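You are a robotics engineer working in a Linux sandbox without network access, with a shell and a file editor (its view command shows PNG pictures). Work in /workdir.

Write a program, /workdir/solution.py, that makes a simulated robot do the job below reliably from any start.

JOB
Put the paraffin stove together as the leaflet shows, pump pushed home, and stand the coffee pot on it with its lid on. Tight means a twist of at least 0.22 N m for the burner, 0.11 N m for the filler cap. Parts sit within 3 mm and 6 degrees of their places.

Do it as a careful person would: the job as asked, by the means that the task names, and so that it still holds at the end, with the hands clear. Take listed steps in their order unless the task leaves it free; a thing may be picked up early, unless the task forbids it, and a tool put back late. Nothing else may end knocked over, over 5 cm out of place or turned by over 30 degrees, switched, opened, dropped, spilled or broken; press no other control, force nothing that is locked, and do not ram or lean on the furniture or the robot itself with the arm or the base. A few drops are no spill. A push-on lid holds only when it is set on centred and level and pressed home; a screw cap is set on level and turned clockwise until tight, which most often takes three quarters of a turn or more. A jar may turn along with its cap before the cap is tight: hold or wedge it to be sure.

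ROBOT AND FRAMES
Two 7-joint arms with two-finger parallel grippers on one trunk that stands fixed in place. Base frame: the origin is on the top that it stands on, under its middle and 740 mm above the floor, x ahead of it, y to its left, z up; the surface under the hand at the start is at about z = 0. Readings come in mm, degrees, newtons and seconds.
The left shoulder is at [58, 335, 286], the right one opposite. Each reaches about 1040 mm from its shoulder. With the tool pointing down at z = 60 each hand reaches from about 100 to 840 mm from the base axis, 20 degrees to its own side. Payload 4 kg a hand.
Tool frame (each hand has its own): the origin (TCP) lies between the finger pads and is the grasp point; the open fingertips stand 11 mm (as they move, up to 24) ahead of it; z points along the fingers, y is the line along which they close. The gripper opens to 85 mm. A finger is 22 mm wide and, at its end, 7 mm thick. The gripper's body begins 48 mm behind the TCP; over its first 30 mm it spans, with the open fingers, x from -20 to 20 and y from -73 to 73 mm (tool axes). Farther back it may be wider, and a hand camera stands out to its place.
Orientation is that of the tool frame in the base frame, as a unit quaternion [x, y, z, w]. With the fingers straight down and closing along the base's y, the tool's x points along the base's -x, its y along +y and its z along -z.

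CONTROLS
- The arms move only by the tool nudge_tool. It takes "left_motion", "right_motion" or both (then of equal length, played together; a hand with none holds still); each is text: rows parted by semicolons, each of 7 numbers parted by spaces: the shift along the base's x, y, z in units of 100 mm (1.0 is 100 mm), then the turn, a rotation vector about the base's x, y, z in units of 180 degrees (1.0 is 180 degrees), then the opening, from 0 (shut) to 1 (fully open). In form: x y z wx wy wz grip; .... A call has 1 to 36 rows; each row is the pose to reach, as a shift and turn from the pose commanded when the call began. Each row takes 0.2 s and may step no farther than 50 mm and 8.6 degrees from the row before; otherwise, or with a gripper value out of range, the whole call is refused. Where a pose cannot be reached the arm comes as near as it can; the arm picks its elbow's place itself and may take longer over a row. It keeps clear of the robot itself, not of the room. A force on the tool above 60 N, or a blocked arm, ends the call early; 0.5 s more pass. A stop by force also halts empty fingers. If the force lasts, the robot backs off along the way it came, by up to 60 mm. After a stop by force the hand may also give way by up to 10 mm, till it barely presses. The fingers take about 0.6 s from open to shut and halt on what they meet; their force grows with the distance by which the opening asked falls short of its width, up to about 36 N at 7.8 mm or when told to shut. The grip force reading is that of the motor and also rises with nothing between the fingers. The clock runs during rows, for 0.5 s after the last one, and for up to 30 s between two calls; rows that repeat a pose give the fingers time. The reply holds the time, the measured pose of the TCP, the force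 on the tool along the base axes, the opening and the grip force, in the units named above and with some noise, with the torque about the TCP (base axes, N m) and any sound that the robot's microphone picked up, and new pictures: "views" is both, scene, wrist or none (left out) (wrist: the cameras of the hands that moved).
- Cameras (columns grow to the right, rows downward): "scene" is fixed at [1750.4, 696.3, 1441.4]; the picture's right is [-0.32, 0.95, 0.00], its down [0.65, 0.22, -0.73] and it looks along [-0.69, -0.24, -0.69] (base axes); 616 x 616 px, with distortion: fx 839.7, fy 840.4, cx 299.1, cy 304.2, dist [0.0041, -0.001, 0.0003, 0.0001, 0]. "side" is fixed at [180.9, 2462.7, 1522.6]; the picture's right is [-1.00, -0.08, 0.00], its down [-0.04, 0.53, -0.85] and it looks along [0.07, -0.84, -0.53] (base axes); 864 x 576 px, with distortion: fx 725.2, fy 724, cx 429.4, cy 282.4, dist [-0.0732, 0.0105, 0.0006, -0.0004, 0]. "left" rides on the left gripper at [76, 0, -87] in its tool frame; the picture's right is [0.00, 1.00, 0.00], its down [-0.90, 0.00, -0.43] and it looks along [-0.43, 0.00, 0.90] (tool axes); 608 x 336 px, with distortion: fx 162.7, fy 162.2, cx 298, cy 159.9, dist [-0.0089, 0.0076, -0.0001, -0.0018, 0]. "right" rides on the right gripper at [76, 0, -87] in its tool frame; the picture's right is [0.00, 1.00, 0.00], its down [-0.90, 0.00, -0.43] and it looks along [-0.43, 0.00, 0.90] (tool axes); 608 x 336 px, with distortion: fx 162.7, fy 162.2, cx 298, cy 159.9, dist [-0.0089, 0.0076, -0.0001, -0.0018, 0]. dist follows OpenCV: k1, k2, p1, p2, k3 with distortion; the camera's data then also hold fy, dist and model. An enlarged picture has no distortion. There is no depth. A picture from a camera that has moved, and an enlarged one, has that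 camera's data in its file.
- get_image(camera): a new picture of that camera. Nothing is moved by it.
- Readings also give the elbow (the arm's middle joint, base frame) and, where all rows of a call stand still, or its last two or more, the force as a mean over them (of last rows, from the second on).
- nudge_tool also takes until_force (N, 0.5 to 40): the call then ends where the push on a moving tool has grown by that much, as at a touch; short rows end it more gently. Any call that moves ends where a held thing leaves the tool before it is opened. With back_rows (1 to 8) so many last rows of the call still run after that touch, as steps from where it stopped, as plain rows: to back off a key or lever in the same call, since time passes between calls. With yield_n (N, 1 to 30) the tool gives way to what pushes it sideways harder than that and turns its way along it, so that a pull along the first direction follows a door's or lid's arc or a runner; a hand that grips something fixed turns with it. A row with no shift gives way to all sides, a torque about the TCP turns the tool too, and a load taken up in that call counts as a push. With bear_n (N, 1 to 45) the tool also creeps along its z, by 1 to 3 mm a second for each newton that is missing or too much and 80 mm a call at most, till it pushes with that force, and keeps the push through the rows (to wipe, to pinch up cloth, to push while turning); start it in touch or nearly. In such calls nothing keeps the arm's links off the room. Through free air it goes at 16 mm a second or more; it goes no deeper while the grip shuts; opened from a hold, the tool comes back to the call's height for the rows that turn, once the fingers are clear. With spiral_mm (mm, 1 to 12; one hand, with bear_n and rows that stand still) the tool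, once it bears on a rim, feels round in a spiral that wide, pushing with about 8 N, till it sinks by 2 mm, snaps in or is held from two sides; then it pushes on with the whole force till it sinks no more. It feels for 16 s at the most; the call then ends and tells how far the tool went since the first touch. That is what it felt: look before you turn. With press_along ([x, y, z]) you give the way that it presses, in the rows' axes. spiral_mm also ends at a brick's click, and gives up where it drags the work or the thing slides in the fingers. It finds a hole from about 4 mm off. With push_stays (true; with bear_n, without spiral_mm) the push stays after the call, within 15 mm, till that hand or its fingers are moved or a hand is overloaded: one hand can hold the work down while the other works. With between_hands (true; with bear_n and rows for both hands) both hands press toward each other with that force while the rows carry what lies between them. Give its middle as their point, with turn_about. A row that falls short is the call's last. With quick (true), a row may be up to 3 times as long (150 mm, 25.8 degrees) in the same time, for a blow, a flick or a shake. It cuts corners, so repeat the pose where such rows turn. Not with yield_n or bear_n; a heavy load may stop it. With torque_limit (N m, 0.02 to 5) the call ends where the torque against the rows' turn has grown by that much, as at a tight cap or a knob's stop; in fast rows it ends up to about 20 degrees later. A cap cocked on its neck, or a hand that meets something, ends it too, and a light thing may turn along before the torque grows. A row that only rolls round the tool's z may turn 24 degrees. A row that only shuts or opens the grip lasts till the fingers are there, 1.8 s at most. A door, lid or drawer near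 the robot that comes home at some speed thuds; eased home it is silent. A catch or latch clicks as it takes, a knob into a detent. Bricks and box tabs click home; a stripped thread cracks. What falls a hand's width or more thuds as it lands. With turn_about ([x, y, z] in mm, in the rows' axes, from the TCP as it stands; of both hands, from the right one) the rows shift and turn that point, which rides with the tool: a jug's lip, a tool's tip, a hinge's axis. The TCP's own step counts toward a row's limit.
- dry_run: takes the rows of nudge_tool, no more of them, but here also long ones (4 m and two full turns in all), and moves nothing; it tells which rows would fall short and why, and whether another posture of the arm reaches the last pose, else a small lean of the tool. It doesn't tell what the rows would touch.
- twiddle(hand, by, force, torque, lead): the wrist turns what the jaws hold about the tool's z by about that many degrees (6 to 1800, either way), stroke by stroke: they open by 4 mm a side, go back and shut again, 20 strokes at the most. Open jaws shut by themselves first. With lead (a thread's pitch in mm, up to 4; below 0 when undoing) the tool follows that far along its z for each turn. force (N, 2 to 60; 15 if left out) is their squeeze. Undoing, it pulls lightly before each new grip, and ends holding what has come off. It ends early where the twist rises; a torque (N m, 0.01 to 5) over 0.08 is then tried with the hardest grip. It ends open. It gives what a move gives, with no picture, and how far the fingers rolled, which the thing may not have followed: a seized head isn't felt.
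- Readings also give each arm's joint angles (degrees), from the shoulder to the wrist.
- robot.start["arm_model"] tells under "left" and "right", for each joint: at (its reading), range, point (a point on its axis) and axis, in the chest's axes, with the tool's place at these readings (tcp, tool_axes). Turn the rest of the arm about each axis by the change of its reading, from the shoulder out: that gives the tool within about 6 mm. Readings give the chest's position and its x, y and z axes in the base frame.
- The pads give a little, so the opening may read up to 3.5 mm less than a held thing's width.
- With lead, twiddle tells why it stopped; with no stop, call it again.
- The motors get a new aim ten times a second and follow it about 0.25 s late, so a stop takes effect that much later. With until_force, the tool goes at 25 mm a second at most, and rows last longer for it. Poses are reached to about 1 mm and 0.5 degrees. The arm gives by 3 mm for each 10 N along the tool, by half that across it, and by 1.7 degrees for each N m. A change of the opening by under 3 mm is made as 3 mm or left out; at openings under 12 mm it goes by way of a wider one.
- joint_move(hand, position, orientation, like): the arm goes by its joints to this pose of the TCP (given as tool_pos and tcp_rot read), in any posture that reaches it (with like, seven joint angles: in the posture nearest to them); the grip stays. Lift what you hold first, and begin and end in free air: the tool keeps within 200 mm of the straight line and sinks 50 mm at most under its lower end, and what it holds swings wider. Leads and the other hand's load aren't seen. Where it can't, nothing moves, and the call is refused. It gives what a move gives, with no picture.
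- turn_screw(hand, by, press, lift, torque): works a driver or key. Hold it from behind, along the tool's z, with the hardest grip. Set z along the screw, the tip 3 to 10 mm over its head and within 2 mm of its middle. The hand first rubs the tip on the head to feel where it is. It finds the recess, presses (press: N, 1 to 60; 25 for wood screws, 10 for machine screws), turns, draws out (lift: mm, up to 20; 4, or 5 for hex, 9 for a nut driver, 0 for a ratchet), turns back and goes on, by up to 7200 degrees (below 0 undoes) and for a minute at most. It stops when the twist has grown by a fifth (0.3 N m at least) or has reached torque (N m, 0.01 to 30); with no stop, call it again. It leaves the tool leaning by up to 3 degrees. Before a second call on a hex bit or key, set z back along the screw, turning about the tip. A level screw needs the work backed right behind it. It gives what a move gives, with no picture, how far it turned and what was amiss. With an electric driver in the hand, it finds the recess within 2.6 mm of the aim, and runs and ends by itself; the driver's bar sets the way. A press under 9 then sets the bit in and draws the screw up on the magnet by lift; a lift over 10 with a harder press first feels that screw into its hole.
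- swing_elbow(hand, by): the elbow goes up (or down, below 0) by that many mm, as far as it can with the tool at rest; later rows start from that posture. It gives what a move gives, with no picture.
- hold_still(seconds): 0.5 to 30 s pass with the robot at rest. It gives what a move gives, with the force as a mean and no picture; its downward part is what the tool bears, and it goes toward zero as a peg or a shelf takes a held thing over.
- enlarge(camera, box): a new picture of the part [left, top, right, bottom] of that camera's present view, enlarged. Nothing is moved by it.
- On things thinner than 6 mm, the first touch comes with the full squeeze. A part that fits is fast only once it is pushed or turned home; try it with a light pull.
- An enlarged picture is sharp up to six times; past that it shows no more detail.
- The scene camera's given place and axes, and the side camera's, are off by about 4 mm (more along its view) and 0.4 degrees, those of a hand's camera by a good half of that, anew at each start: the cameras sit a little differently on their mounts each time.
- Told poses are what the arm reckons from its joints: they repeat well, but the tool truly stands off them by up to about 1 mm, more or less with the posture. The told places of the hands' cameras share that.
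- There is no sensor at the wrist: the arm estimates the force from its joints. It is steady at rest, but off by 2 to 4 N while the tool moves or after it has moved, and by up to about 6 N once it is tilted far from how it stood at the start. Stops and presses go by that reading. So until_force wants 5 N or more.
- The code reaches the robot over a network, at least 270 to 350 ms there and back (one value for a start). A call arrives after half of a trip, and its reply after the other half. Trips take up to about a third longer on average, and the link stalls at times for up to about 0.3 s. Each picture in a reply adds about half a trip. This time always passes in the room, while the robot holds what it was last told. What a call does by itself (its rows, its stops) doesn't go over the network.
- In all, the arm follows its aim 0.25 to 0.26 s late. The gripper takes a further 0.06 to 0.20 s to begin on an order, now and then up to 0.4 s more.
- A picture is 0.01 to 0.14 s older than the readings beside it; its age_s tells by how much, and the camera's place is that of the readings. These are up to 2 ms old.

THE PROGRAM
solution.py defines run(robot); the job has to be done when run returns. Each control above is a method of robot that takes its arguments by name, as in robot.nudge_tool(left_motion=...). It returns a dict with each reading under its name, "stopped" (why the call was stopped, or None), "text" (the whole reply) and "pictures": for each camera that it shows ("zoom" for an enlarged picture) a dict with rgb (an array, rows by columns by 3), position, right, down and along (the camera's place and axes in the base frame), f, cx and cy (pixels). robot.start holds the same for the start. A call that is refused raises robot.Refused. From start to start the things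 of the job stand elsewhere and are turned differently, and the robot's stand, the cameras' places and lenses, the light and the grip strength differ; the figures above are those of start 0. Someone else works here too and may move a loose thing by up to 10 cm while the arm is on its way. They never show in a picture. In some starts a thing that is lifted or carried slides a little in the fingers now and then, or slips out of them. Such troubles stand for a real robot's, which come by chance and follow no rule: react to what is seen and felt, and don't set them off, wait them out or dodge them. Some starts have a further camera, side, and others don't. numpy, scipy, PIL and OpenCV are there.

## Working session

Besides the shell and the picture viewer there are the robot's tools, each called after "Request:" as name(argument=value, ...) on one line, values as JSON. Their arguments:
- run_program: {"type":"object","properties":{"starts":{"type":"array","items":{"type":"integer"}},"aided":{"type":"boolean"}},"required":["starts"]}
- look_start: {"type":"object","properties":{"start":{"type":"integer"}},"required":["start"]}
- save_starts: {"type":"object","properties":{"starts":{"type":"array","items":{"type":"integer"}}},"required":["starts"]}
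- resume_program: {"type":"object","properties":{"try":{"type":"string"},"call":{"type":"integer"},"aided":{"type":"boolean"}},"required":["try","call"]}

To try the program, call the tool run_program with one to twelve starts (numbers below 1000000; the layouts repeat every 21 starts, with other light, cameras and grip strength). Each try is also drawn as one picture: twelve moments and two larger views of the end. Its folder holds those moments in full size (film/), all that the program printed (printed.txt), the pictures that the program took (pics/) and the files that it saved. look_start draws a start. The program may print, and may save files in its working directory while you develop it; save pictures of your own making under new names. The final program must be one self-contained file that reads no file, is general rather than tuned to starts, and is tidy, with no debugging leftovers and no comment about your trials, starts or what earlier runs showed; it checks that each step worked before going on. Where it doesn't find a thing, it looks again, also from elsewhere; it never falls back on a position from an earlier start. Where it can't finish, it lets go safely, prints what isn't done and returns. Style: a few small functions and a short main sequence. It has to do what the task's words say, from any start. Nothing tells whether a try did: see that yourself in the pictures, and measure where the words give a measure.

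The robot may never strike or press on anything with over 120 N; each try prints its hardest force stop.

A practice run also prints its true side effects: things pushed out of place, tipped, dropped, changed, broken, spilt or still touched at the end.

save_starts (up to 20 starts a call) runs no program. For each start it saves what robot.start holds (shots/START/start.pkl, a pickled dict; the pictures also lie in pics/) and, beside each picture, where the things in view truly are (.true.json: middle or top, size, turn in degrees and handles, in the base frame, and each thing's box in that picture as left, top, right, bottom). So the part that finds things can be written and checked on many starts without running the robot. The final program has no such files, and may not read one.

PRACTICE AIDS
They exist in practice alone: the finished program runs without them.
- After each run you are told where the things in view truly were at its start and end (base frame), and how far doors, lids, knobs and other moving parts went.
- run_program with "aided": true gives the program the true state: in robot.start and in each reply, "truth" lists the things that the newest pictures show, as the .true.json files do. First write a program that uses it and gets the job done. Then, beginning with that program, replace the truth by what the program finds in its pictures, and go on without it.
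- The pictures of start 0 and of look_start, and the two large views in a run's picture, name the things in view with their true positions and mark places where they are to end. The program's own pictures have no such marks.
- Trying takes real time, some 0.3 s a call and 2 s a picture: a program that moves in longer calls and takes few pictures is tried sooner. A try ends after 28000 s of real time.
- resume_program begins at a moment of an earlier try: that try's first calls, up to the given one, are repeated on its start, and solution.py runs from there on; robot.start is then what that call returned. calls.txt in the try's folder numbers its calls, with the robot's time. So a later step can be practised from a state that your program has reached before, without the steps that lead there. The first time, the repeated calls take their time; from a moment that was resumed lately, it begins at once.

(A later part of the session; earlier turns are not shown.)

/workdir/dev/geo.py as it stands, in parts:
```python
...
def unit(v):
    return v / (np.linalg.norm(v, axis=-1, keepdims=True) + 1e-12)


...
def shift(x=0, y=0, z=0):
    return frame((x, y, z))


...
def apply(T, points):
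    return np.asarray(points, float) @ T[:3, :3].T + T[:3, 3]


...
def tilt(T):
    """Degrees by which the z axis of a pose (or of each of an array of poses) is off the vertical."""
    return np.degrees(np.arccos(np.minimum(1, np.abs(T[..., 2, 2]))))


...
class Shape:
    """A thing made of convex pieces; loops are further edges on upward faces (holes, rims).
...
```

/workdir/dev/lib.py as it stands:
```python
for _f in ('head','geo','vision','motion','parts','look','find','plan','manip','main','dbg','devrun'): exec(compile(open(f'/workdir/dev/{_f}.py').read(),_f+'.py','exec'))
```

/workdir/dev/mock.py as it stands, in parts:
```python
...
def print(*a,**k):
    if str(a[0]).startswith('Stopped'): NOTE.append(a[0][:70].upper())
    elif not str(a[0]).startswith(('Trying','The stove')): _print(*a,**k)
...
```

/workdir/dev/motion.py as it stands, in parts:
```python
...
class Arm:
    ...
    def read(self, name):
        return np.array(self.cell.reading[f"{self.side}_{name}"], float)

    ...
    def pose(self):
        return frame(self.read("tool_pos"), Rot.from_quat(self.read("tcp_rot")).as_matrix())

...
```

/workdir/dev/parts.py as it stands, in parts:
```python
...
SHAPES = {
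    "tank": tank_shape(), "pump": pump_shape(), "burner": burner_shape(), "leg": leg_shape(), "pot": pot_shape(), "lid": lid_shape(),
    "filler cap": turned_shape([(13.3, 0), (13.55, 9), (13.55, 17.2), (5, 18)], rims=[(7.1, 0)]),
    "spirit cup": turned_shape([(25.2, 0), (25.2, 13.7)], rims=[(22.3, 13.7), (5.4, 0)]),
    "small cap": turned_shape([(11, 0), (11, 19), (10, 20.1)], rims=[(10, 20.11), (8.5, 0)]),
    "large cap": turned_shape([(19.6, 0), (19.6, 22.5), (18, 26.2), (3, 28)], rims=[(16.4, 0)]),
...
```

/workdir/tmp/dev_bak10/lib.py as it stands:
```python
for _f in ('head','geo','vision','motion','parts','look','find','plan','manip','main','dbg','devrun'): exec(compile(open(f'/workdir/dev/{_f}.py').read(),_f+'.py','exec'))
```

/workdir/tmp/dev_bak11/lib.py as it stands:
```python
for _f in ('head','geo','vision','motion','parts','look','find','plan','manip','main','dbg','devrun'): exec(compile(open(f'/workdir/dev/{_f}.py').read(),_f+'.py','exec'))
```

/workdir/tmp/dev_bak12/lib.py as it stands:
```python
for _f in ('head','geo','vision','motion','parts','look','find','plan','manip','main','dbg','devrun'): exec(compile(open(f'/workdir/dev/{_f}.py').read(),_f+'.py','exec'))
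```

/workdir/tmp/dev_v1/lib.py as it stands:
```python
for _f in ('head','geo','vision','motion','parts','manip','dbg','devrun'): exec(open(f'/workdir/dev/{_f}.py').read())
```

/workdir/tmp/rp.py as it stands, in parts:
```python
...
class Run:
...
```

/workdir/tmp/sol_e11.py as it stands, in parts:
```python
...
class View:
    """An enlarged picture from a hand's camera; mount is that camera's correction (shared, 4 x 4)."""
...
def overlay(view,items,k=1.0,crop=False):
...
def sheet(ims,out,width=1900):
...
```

View /workdir/runs/036_start267/film.png

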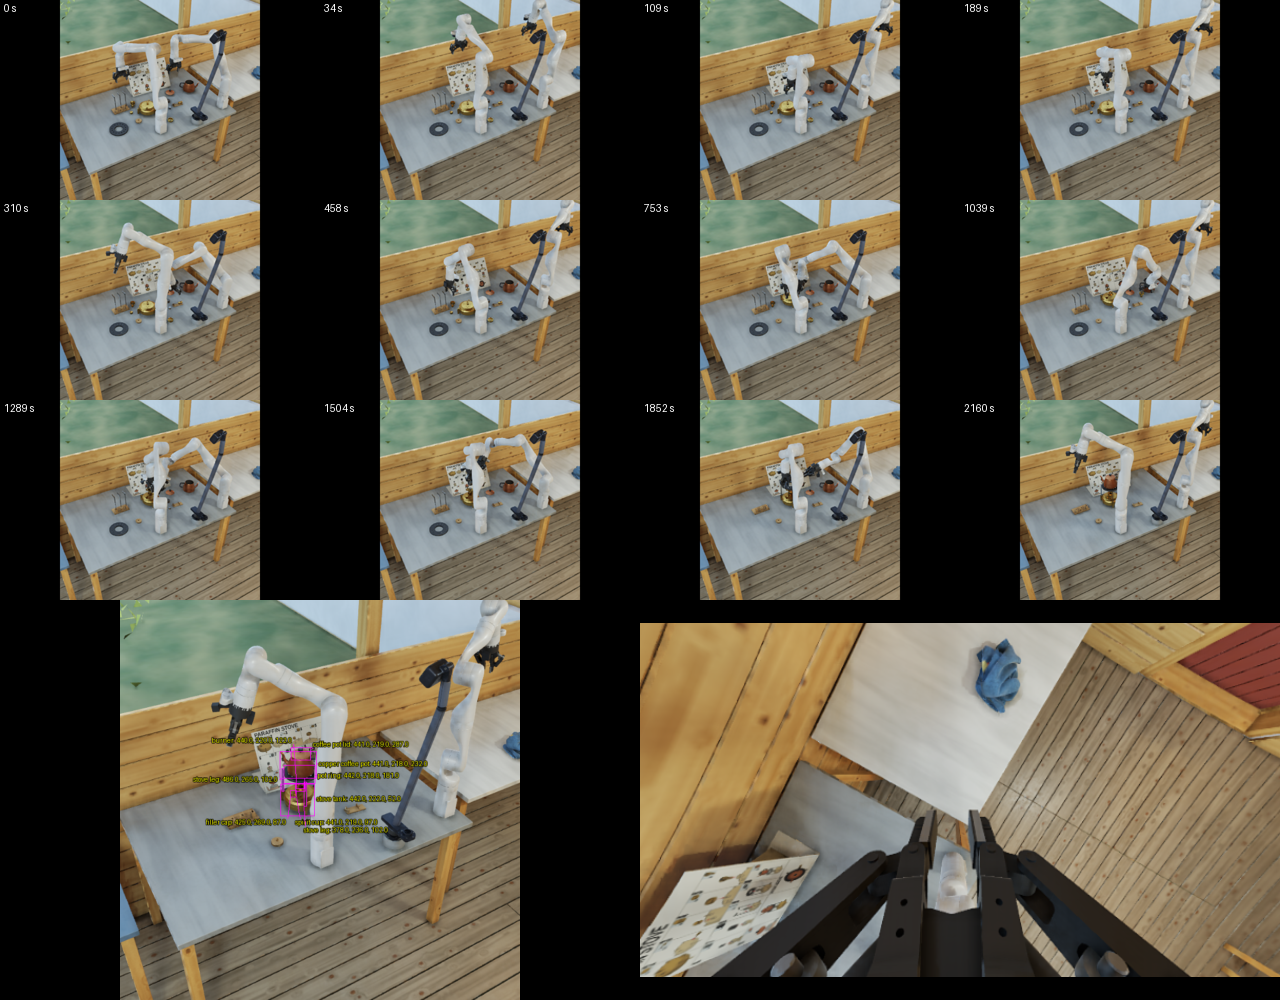

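```bash
cd /workdir; grep -n -E "^###### pot" runs/036_start264/log.txt; awk '/^###### pot/{f=1} f' runs/036_start264/log.txt | grep -v -E "^#[0-9]+ .*(enlarge|joint_move)" | cut -c1-210 | head -70; cat tmp/fs.py; ls runs/036_start264 | grep pot | tr '\n' ' '
```

```text
1043:###### pot
1150:###### pot
1254:###### pot
###### pot
slide 21.8 left 11 [-156.  -36.    0.] 80
#806 t=1976.2 nudge_tool  L p=[380.6, -53.4, 327.2] F=[0.6, -2.9, 0.3] T=[0.17, 0.17, 0.17] w=85.1 g=0.0 
   located pot 0.56 [961.98 -35.18   1.43] ypr [93.69  0.   -0.  ] moved [-1.53 -1.03  1.38] ypr [ 0.08  0.   -0.  ] [0.56 0.56 0.56 0.56]
#812 t=1990.8 nudge_tool  L p=[881.0, 88.1, 84.9] F=[0.5, -1.0, 3.0] T=[0.14, 0.47, 0.01] w=30.8 g=0.1 
#813 t=1992.0 nudge_tool  L p=[905.9, 76.5, 76.7] F=[-0.6, 0.3, 2.4] T=[-0.12, 0.29, -0.2] w=30.8 g=0.1 
   located pot 0.53 [961.65 -34.86   1.81] ypr [93.72  0.   -0.  ] moved [0.34 0.31 0.37] ypr [ 0.03  0.   -0.  ] [0.53 0.53 0.53 0.53]
#815 t=1993.7 nudge_tool  L p=[905.8, 76.5, 76.9] F=[-0.7, 0.2, 2.7] T=[-0.12, 0.31, -0.18] w=30.8 g=0.0 
#816 t=1996.3 nudge_tool {'until_force': 12} L p=[942.9, 61.3, 64.0] F=[0.4, -0.8, 0.8] T=[-0.21, 0.17, -0.2] w=30.8 g=0.0 
#817 t=1997.7 nudge_tool  L p=[943.4, 59.4, 68.8] F=[0.3, -2.4, 4.1] T=[-0.76, 0.33, 0.07] w=12.2 g=29.1 
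#818 t=2001.7 nudge_tool  L p=[787.1, 25.2, 64.5] F=[2.1, -0.6, 2.4] T=[-0.15, 0.43, 0.0] w=10.6 g=29.8 
#819 t=2003.0 nudge_tool  L p=[786.2, 25.2, 63.6] F=[1.7, -1.0, 2.2] T=[0.07, 0.46, -0.07] w=31.2 g=0.2 
#820 t=2004.8 nudge_tool  L p=[725.4, 50.9, 87.1] F=[1.2, -1.0, 1.8] T=[0.01, 0.33, 0.03] w=31.2 g=0.0 
slide 2.2 right 5.333333333333333 [-118.  -21.    0.] 34
#824 t=2020.8 nudge_tool  R p=[223.3, -612.9, 595.0] F=[-0.5, 0.7, -0.6] T=[-0.28, -0.15, -0.05] w=85.1 g=0.0 
   located pot 0.07 [814.76 -79.77   0.25] ypr [85.94  0.   -0.  ] moved [-12.61  -8.45   0.25] ypr [-7.68  0.    0.  ] [0.05 0.07 0.07 0.07]
!!!! FAILED the pot is not where it was
#828 t=2030.6 nudge_tool  R p=[789.4, -92.5, 210.0] F=[-0.7, 0.3, 0.1] T=[-0.2, -0.02, -0.01] w=85.1 g=0.0 
   located pot 0.04 [805.61 -67.26   0.  ] ypr [93.97  0.   -0.  ] moved [ 0.45 -0.11  0.  ] ypr [ 0.35 -0.   -0.  ] [0.04 0.04 0.06 0.06]
#834 t=2041.3 nudge_tool  L p=[386.6, 333.5, 595.4] F=[-0.1, 0.0, -0.8] T=[-0.11, -0.08, -0.02] w=85.1 g=0.1 
detect pot
   votes [1.51 0.71 0.   0.  ]
   located pot 0.53 [888.36 -14.63   0.04] ypr [157.16   0.01  -0.  ] moved [-0.12 -0.17 -0.  ] ypr [ 0.04 -0.   -0.  ] [0.53 0.53 0.53 0.53]
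###### review
   located tank 0.50 [464.01  -6.07   1.16] ypr [-97.61  -0.     0.01] moved [-0.1  -0.35  0.58] ypr [ 0.12  0.   -0.  ] [0.5 0.5 0.5 0.5]
   located ring 0.74 [464.12  -5.46 177.36] ypr [-97.33  -0.1    0.28] moved [ 0.06 -0.43  0.62] ypr [ 0.44 -0.1   0.28] [0.74 0.74 0.74 0.74]
== ring off 0.6 (limit 1.7) z 0.2 mm 0.3 deg [-0.61  0.04  0.2 ] ypr [ 0.28 -0.1   0.28] world [0.1 0.6 0.2] base [464.01  -6.07   1.16] ypr [-97.61  -0.     0.01]
###### pot
slide 15.0 right 11 [-140.  -78.    0.] 68
   located pot 0.61 [888.55 -14.26   1.06] ypr [157.09   0.    -0.  ] moved [-0.04 -0.42  1.06] ypr [-0.07  0.   -0.  ] [0.61 0.61 0.61 0.39]
#901 t=2147.3 nudge_tool  R p=[752.8, -30.8, 100.3] F=[-0.4, -0.9, 2.9] T=[-0.09, 0.31, 0.25] w=30.8 g=0.1 
#902 t=2148.3 nudge_tool  R p=[769.8, -13.1, 87.0] F=[-2.5, 0.0, 1.5] T=[-0.27, -0.02, -0.07] w=30.8 g=0.2 
   located pot 0.60 [888.31 -14.39   1.14] ypr [157.07   0.    -0.  ] moved [0.17 0.21 0.08] ypr [-0.02  0.   -0.  ] [0.6  0.6  0.6  0.51]
#904 t=2150.0 nudge_tool  R p=[769.4, -13.6, 86.8] F=[-1.8, -0.6, 2.2] T=[-0.27, 0.12, 0.05] w=30.8 g=0.0 
#905 t=2152.7 nudge_tool {'until_force': 12} R p=[795.6, 11.8, 65.7] F=[-2.5, 0.4, 2.0] T=[-0.25, 0.05, -0.08] w=30.8 g=0.0 
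#906 t=2154.1 nudge_tool  R p=[797.8, 11.7, 70.5] F=[-0.3, 0.7, 4.7] T=[-0.63, -0.37, -0.11] w=12.5 g=30.3 
#907 t=2158.1 nudge_tool  R p=[657.9, -65.1, 70.0] F=[1.7, 2.3, 7.6] T=[-0.51, -0.03, 0.05] w=11.0 g=29.3 
#908 t=2159.1 nudge_tool  R p=[655.8, -66.9, 67.4] F=[-0.9, 1.7, 7.8] T=[-0.45, -0.33, -0.06] w=11.0 g=29.9 
#909 t=2160.1 nudge_tool  R p=[656.2, -65.9, 67.8] F=[-1.9, 1.5, 8.8] T=[-0.43, -0.49, -0.08] w=11.0 g=30.0 
#910 t=2161.9 nudge_tool  R p=[656.3, -66.2, 67.9] F=[-1.4, 0.3, 1.9] T=[-0.09, 0.1, 0.03] w=31.2 g=0.0 
#911 t=2163.7 nudge_tool  R p=[610.6, -107.8, 95.9] F=[0.3, 0.9, 1.4] T=[-0.06, 0.19, 0.13] w=31.2 g=0.0 
plan pot right 2.3 grasp 8 first 1.9 None
#912 t=2167.0 nudge_tool  R p=[610.4, -107.8, 95.7] F=[0.2, 0.9, 1.3] T=[-0.08, 0.18, 0.13] w=85.1 g=0.0 
   located pot 0.08 [748.56 -75.97   0.29] ypr [167.77  -0.     0.  ] moved [  2.97 -14.69   0.29] ypr [10.62 -0.    0.  ] [0.06 0.08 0.07 0.08]
!!!! FAILED the pot is not where it was
#919 t=2183.9 nudge_tool  R p=[741.1, -90.8, 213.6] F=[-0.8, 0.0, 0.0] T=[-0.19, -0.14, -0.12] w=85.1 g=0.1 
   located pot 0.09 [732.91 -90.69  -0.  ] ypr [37.25 -0.    0.  ] moved [11.68  4.95 -0.  ] ypr [-119.9   -0.     0. ] [0.07 0.09 0.08 0.07]
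detect pot
   votes [1.56 0.53 0.   0.  ]
   located pot 0.54 [748.57 -16.15   0.03] ypr [-149.71    0.      0.01] moved [ 0.98 -1.47  0.  ] ypr [-0.25 -0.    0.  ] [0.54 0.54 0.4  0.39]
###### review
   located tank 0.48 [464.61  -6.31   1.46] ypr [-97.81  -0.     0.01] moved [0.15 0.62 0.3 ] ypr [-0.2 -0.  -0. ] [0.48 0.48 0.48 0.48]
   located ring 0.72 [464.81  -5.57 177.42] ypr [-97.57  -0.05   0.23] moved [0.03 0.73 0.06] ypr [-0.24 -0.05  0.23] [0.72 0.72 0.72 0.72]
== ring off 0.8 (limit 1.7) z -0.0 mm 0.2 deg [-0.75  0.12 -0.04] ypr [ 0.25 -0.04  0.22] world [ 0.2  0.7 -0. ] base [464.61  -6.31   1.46] ypr [-97.81  -0.     0.01]
###### pot
slide 1.1 right 4.0 [-87. -83.   0.] 20
   located pot 0.53 [748.18 -16.66   0.82] ypr [-149.55    0.      0.01] moved [0.6  0.25 0.79] ypr [ 0.16  0.   -0.  ] [0.53 0.53 0.27 0.53]
#989 t=2286.3 nudge_tool  R p=[768.2, -15.7, 147.7] F=[-1.9, 0.0, 1.0] T=[-0.21, -0.25, 0.02] w=29.6 g=0.0 
#990 t=2287.3 nudge_tool  R p=[778.5, -15.9, 123.3] F=[-0.7, 0.7, 1.0] T=[-0.22, -0.1, -0.15] w=30.0 g=0.0 
#991 t=2288.3 nudge_tool  R p=[776.3, -17.4, 119.8] F=[-0.3, 0.3, 1.5] T=[-0.19, 0.12, -0.01] w=30.0 g=0.0 
#992 t=2289.4 nudge_tool  R p=[776.6, -15.6, 121.0] F=[-0.6, 1.1, 0.1] T=[-0.25, 0.01, -0.11] w=30.0 g=0.1 
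   located pot 0.51 [748.37 -16.93   0.76] ypr [-149.63    0.      0.01] moved [-0.03  0.33 -0.06] ypr [-0.08 -0.   -0.  ] [0.51 0.51 0.5  0.22]
#994 t=2291.1 nudge_tool  R p=[776.5, -15.9, 121.2] F=[-0.2, 0.9, 0.3] T=[-0.23, 0.06, -0.08] w=30.0 g=0.1 
#995 t=2293.7 nudge_tool {'until_force': 12} R p=[791.2, -16.4, 81.7] F=[-0.8, 0.3, 1.6] T=[-0.17, 0.08, 0.01] w=30.0 g=0.0 
#996 t=2295.1 nudge_tool  R p=[791.0, -16.1, 81.4] F=[-0.5, 0.4, 1.1] T=[0.01, 0.05, -0.04] w=4.9 g=27.6 
#997 t=2299.0 nudge_tool  R p=[704.4, -99.0, 81.4] F=[-0.1, 1.0, 0.9] T=[-0.28, 0.12, -0.01] w=4.9 g=28.4 
#998 t=2301.2 nudge_tool  R p=[704.9, -99.5, 81.8] F=[-0.4, 0.9, 0.8] T=[-0.21, 0.0, -0.01] w=30.0 g=0.0 
#999 t=2303.2 nudge_tool  R p=[680.2, -99.5, 147.7] F=[-0.8, 1.8, -0.3] T=[-0.39, -0.1, -0.16] w=30.0 g=0.1 
plan pot right 0.7 grasp 10 first 0.3 None
#1000 t=2306.0 nudge_tool  R p=[680.2, -99.3, 147.3] F=[-0.8, 1.7, -0.4] T=[-0.36, -0.1, -0.16] w=85.1 g=0.1 
import cv2,glob,numpy as np,sys
run,kind,a,b=sys.argv[1],sys.argv[2],int(sys.argv[3]),int(sys.argv[4]); k=float(sys.argv[5]) if len(sys.argv)>5 else .5
fs=[f for f in sorted(glob.glob(f'/workdir/runs/{run}/fit*{kind}*.jpg')) if a<=int(f.split('/fit')[-1][:3])<=b]
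rows=[]
for f in fs:
    i=cv2.imread(f); i=cv2.resize(i,None,fx=k,fy=k); cv2.putText(i,f.split('/')[-1][3:-4],(3,14),0,.5,(0,255,255)); rows.append(i)
W=1850;h=max(i.shape[0] for i in rows)+3;M=np.zeros((h*len(rows),W,3),np.uint8);x=y=0
for i in rows:
    if x+i.shape[1]>W: x=0;y+=h
    M[y:y+i.shape[0],x:x+i.shape[1]]=i;x+=i.shape[1]
cv2.imwrite('/workdir/tmp/m.png',M[:y+h])
fit004_pot.jpg fit119_pot.jpg fit120_pot.jpg fit121_pot.jpg fit122_pot.jpg fit123_pot.jpg fit126_pot.jpg fit127_pot.jpg fit128_pot.jpg fit129_pot.jpg fit130_pot.jpg fit133_pot.jpg fit134_pot.jpg fit135_pot.jpg fit136_pot.jpg fit138_pot.jpg fit140_pot.jpg fit142_pot.jpg fit146_pot.jpg fit149_pot.jpg fit151_pot.jpg fit153_pot.jpg fit158_pot.jpg fit159_pot.jpg 
```

```bash
cd /workdir; cat dev/dbg.py; python3 tmp/fs.py 036_start264 pot 119 159 0.5
```

```text
import json,pickle,glob,os,sys,time
from PIL import Image
import warnings; warnings.filterwarnings('ignore',message='Gimbal')
np.set_printoptions(precision=2,suppress=True,linewidth=200)
def loadpic(p):
    d=json.load(open(p+'.json')); d={k:(np.array(v) if isinstance(v,list) else v) for k,v in d.items()}; d['rgb']=np.array(Image.open(p+'.png').convert('RGB')); return d
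def overlay(view,items,k=1.0,crop=False):
    im=cv2.resize(np.ascontiguousarray(view.rgb[:,:,::-1]),None,fx=k,fy=k,interpolation=cv2.INTER_CUBIC)
    allp=[]
    for shape,pose in items:
        t=Trace(shape,pose,view,1)
        if not len(t.local): continue
        m=t.residuals(pose,0.4)[1]; allp.append(t.pixels)
        for p,mm in zip(t.pixels,m):
            cv2.circle(im,tuple(np.int32(((p+.5)*k-.5)*16)),10,(0,255,0) if mm>.4 else (255,0,255),-1,cv2.LINE_AA,4)
    if crop and allp:
        p=np.vstack(allp)*k; a=np.maximum(p.min(0)-20,0).astype(int); b=(p.max(0)+20).astype(int); im=im[a[1]:b[1],a[0]:b[0]]
    return np.ascontiguousarray(im[::-1,::-1])
def sheet(ims,out,width=1900):
    rows=[[]];w=0
    for im in ims:
        if w+im.shape[1]>width and rows[-1]: rows.append([]);w=0
        rows[-1].append(im);w+=im.shape[1]
    W=max(sum(i.shape[1] for i in r) for r in rows)
    M=np.zeros((sum(max(i.shape[0] for i in r) for r in rows),W,3),np.uint8);y=0
    for r in rows:
        x=0
        for i in r: M[y:y+i.shape[0],x:x+i.shape[1]]=i;x+=i.shape[1]
        y+=max(i.shape[0] for i in r)
    cv2.imwrite(out,M)
def show(T):
    return f"{T[:3,3].round(2)} ypr {Rot.from_matrix(T[:3,:3]).as_euler('ZYX',degrees=True).round(2)}"
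def fitshape(make,par,free,pose,views,spread,mount=None,iters=4,reach=2.0,sd=2.0):
    from scipy.spatial import cKDTree
    par=dict(par)
    for it in range(iters):
        s=make(**par); pose,sc=refine(s,pose,views,spread,reach if it==0 else 1.0,mount)
        disp=[]
        for k in free:
            q=dict(par);q[k]+=0.02; s2=make(**q); d,i=cKDTree(s2.points).query(s.points); D=(s2.points[i]-s.points)/0.02; D[d>0.08]=0; disp.append(D)
        tree=cKDTree(s.points)
        n=len(free); sp=np.r_[spread,np.multiply([3,3,3,.3,.3,.3],mount is not None)]*np.tile([1,1,1]+[np.pi/180]*3,2)+1e-7
        H=np.diag(np.r_[1/sp**2,np.full(n,1/sd**2)]);b=np.zeros(12+n)
        sig=max(0.25,0.9*0.65**it)
        for v in views:
            t=Trace(s,pose,v,2.5)
            if not len(t.local): continue
            gap,m=t.residuals(pose,sig); Jp,Jc=t.slopes(pose); idx=tree.query(t.local)[1]
            J=np.c_[Jp,Jc,np.array([(Jp[:,:3]*D[idx]).sum(1) for D in disp]).T]
            w=t.weight*m/(m+.2)/(3*t.scale*.3)**2
            H+=J.T@(J*w[:,None]);b+=J.T@(w*gap)
        st=np.linalg.solve(H,b); pose=twisted(pose,st[:6])
        if mount is not None: mount[:]=twisted(mount,st[6:12])
        for k,d in zip(free,st[12:]): par[k]+=d
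    sdv=np.sqrt(np.diag(np.linalg.inv(H)))[12:]
    print('score',round(sc,3),show(pose)); print(' '.join(f'{k}={par[k]:.2f}({e:.2f})' for k,e in zip(free,sdv)))
    return par,pose
```

View /workdir/tmp/m.png

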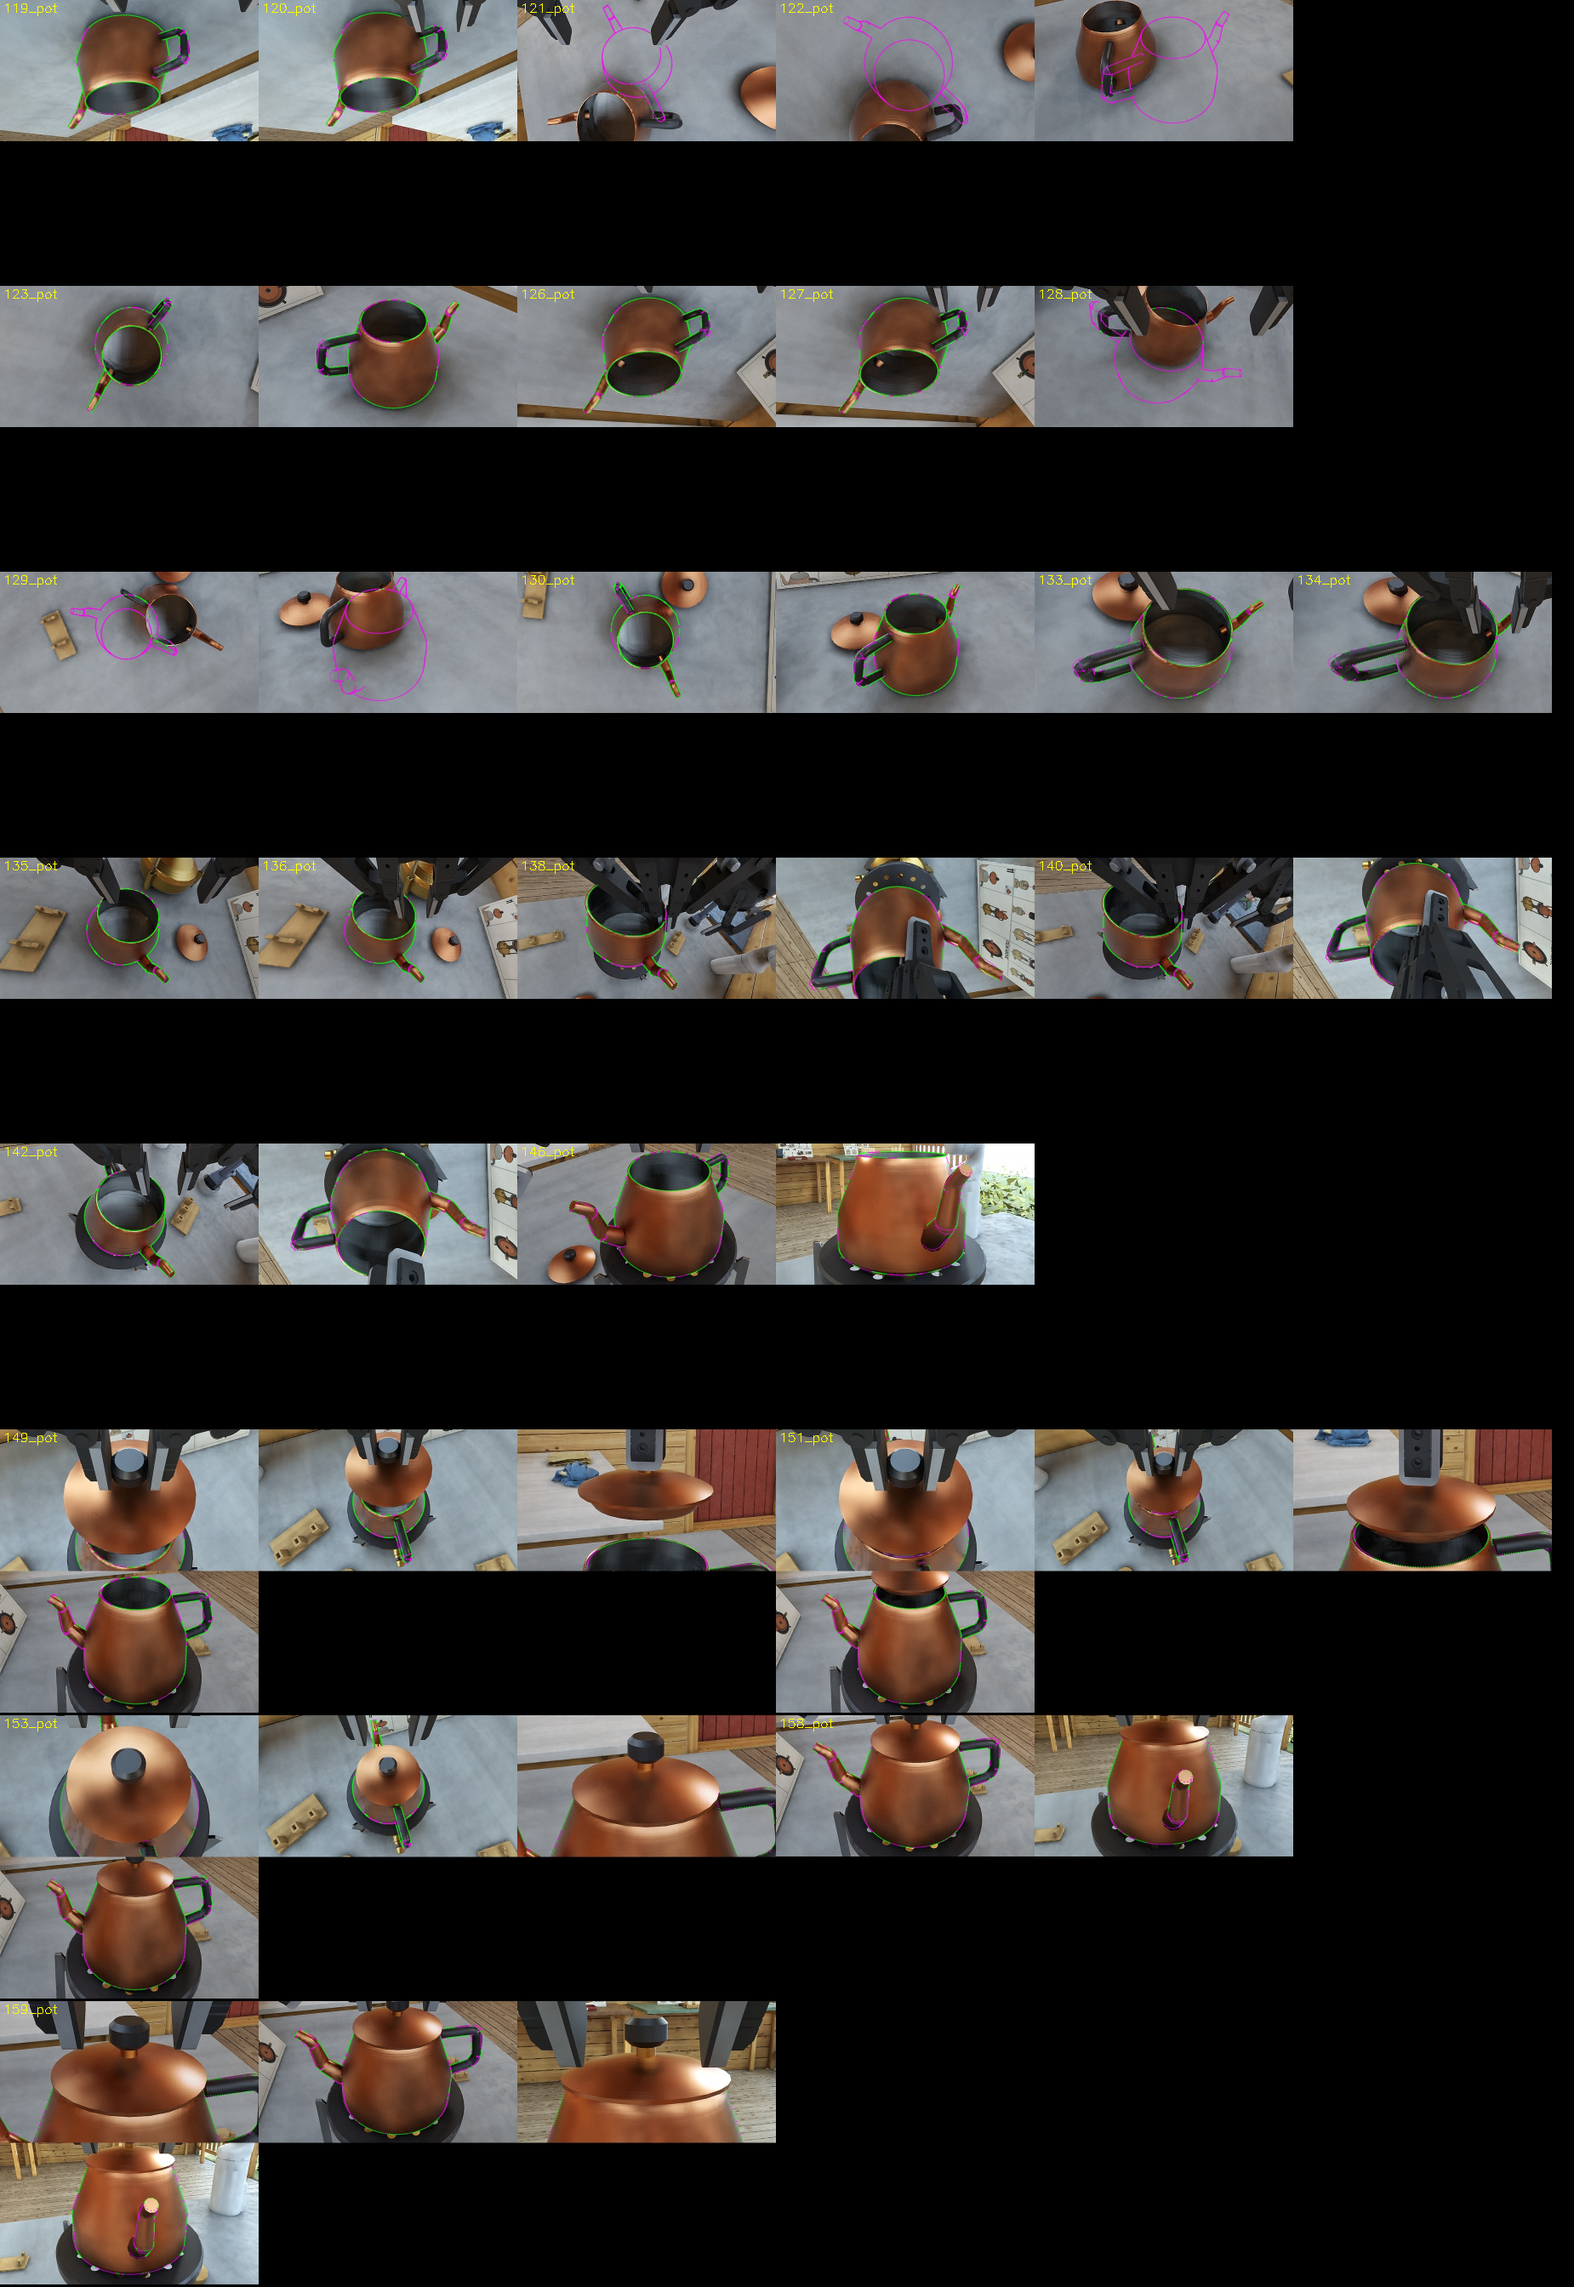

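```bash
cd /workdir
cat > tmp/pf0.py <<'EOF'
exec(open('/workdir/tmp/rp.py').read())
out=[]
for s in (254,255,257,258,259,261,262,264,267):
    R=Run(f'036_start{s}'); first=next(i for i,l in enumerate(R.lines) if l.startswith('== lid'))
    # on the table
    for f in R.fits:
        if f['kind']=='pot' and abs(f['pose'][2,3])<3 and tilt(f['pose'])<0.1:
            l=[l for l,n in zip(R.lines,R.nof) if n==f['n']][0]
            if float(l.split()[2])>0.4: out.append((s,f['n'],0.,f['pose'],R.views(f['n'])))
    for i,l in enumerate(R.lines[:first]):
        if l.startswith('== pot'):
            n=R.nof[i]; bz=R.fits[n-2]['pose'][2,3]
            out.append((s,n,186+bz,R.fits[n-1]['pose'],R.views(n)))
    print(s,len(out),flush=True)
data=[(s,n,z,p,[dict(rgb=v.rgb,position=v.told[:3,3],right=v.told[:3,0],down=v.told[:3,1],along=v.told[:3,2],f=v.f,cx=v.centre[0],cy=v.centre[1],mount=v.mount,blockers=[(b.pieces,T) for b,T in v.blockers]) for v in V]) for s,n,z,p,V in out]
pickle.dump(data,open('tmp/potviews.pkl','wb'))
EOF
OMP_NUM_THREADS=1 python3 tmp/pf0.py
cat > tmp/pf1.py <<'EOF'
exec(open('/workdir/dev/lib.py').read())
def load():
    D=[]
    for s,n,z,p,V in pickle.load(open('/workdir/tmp/potviews.pkl','rb')):
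        views=[]
        for d in V:
            v=View(d,d['mount']); v.blockers=[(Shape(b,step=500),T) for b,T in d['blockers']]; views.append(v)
        D.append((s,n,z,p,views))
    return D
EOF
cat > tmp/pf2.py <<'EOF'
exec(open('/workdir/tmp/pf1.py').read())
D=load(); ims=[]
c=[]
for s,n,z,p,V in D:
    for v in V:
        ray=unit(v.pose[:3,3]-apply(p,[0,0,45])); c.append((abs(ray[2])+2*abs(ray@p[:3,0]),s,n,z,p,v))
c.sort(key=lambda e:e[0])
for _,s,n,z,p,v in c[:4]:
    p=shift(z=z-p[2,3])@p
    ims.append(overlay(v,[(SHAPES['pot'],p)],2.2,True))
sheet(ims,'tmp/m.png')
EOF
python3 tmp/pf2.py
```

```text
254 7
255 14
257 19
258 24
259 29
261 38
262 43
264 56
267 61
```

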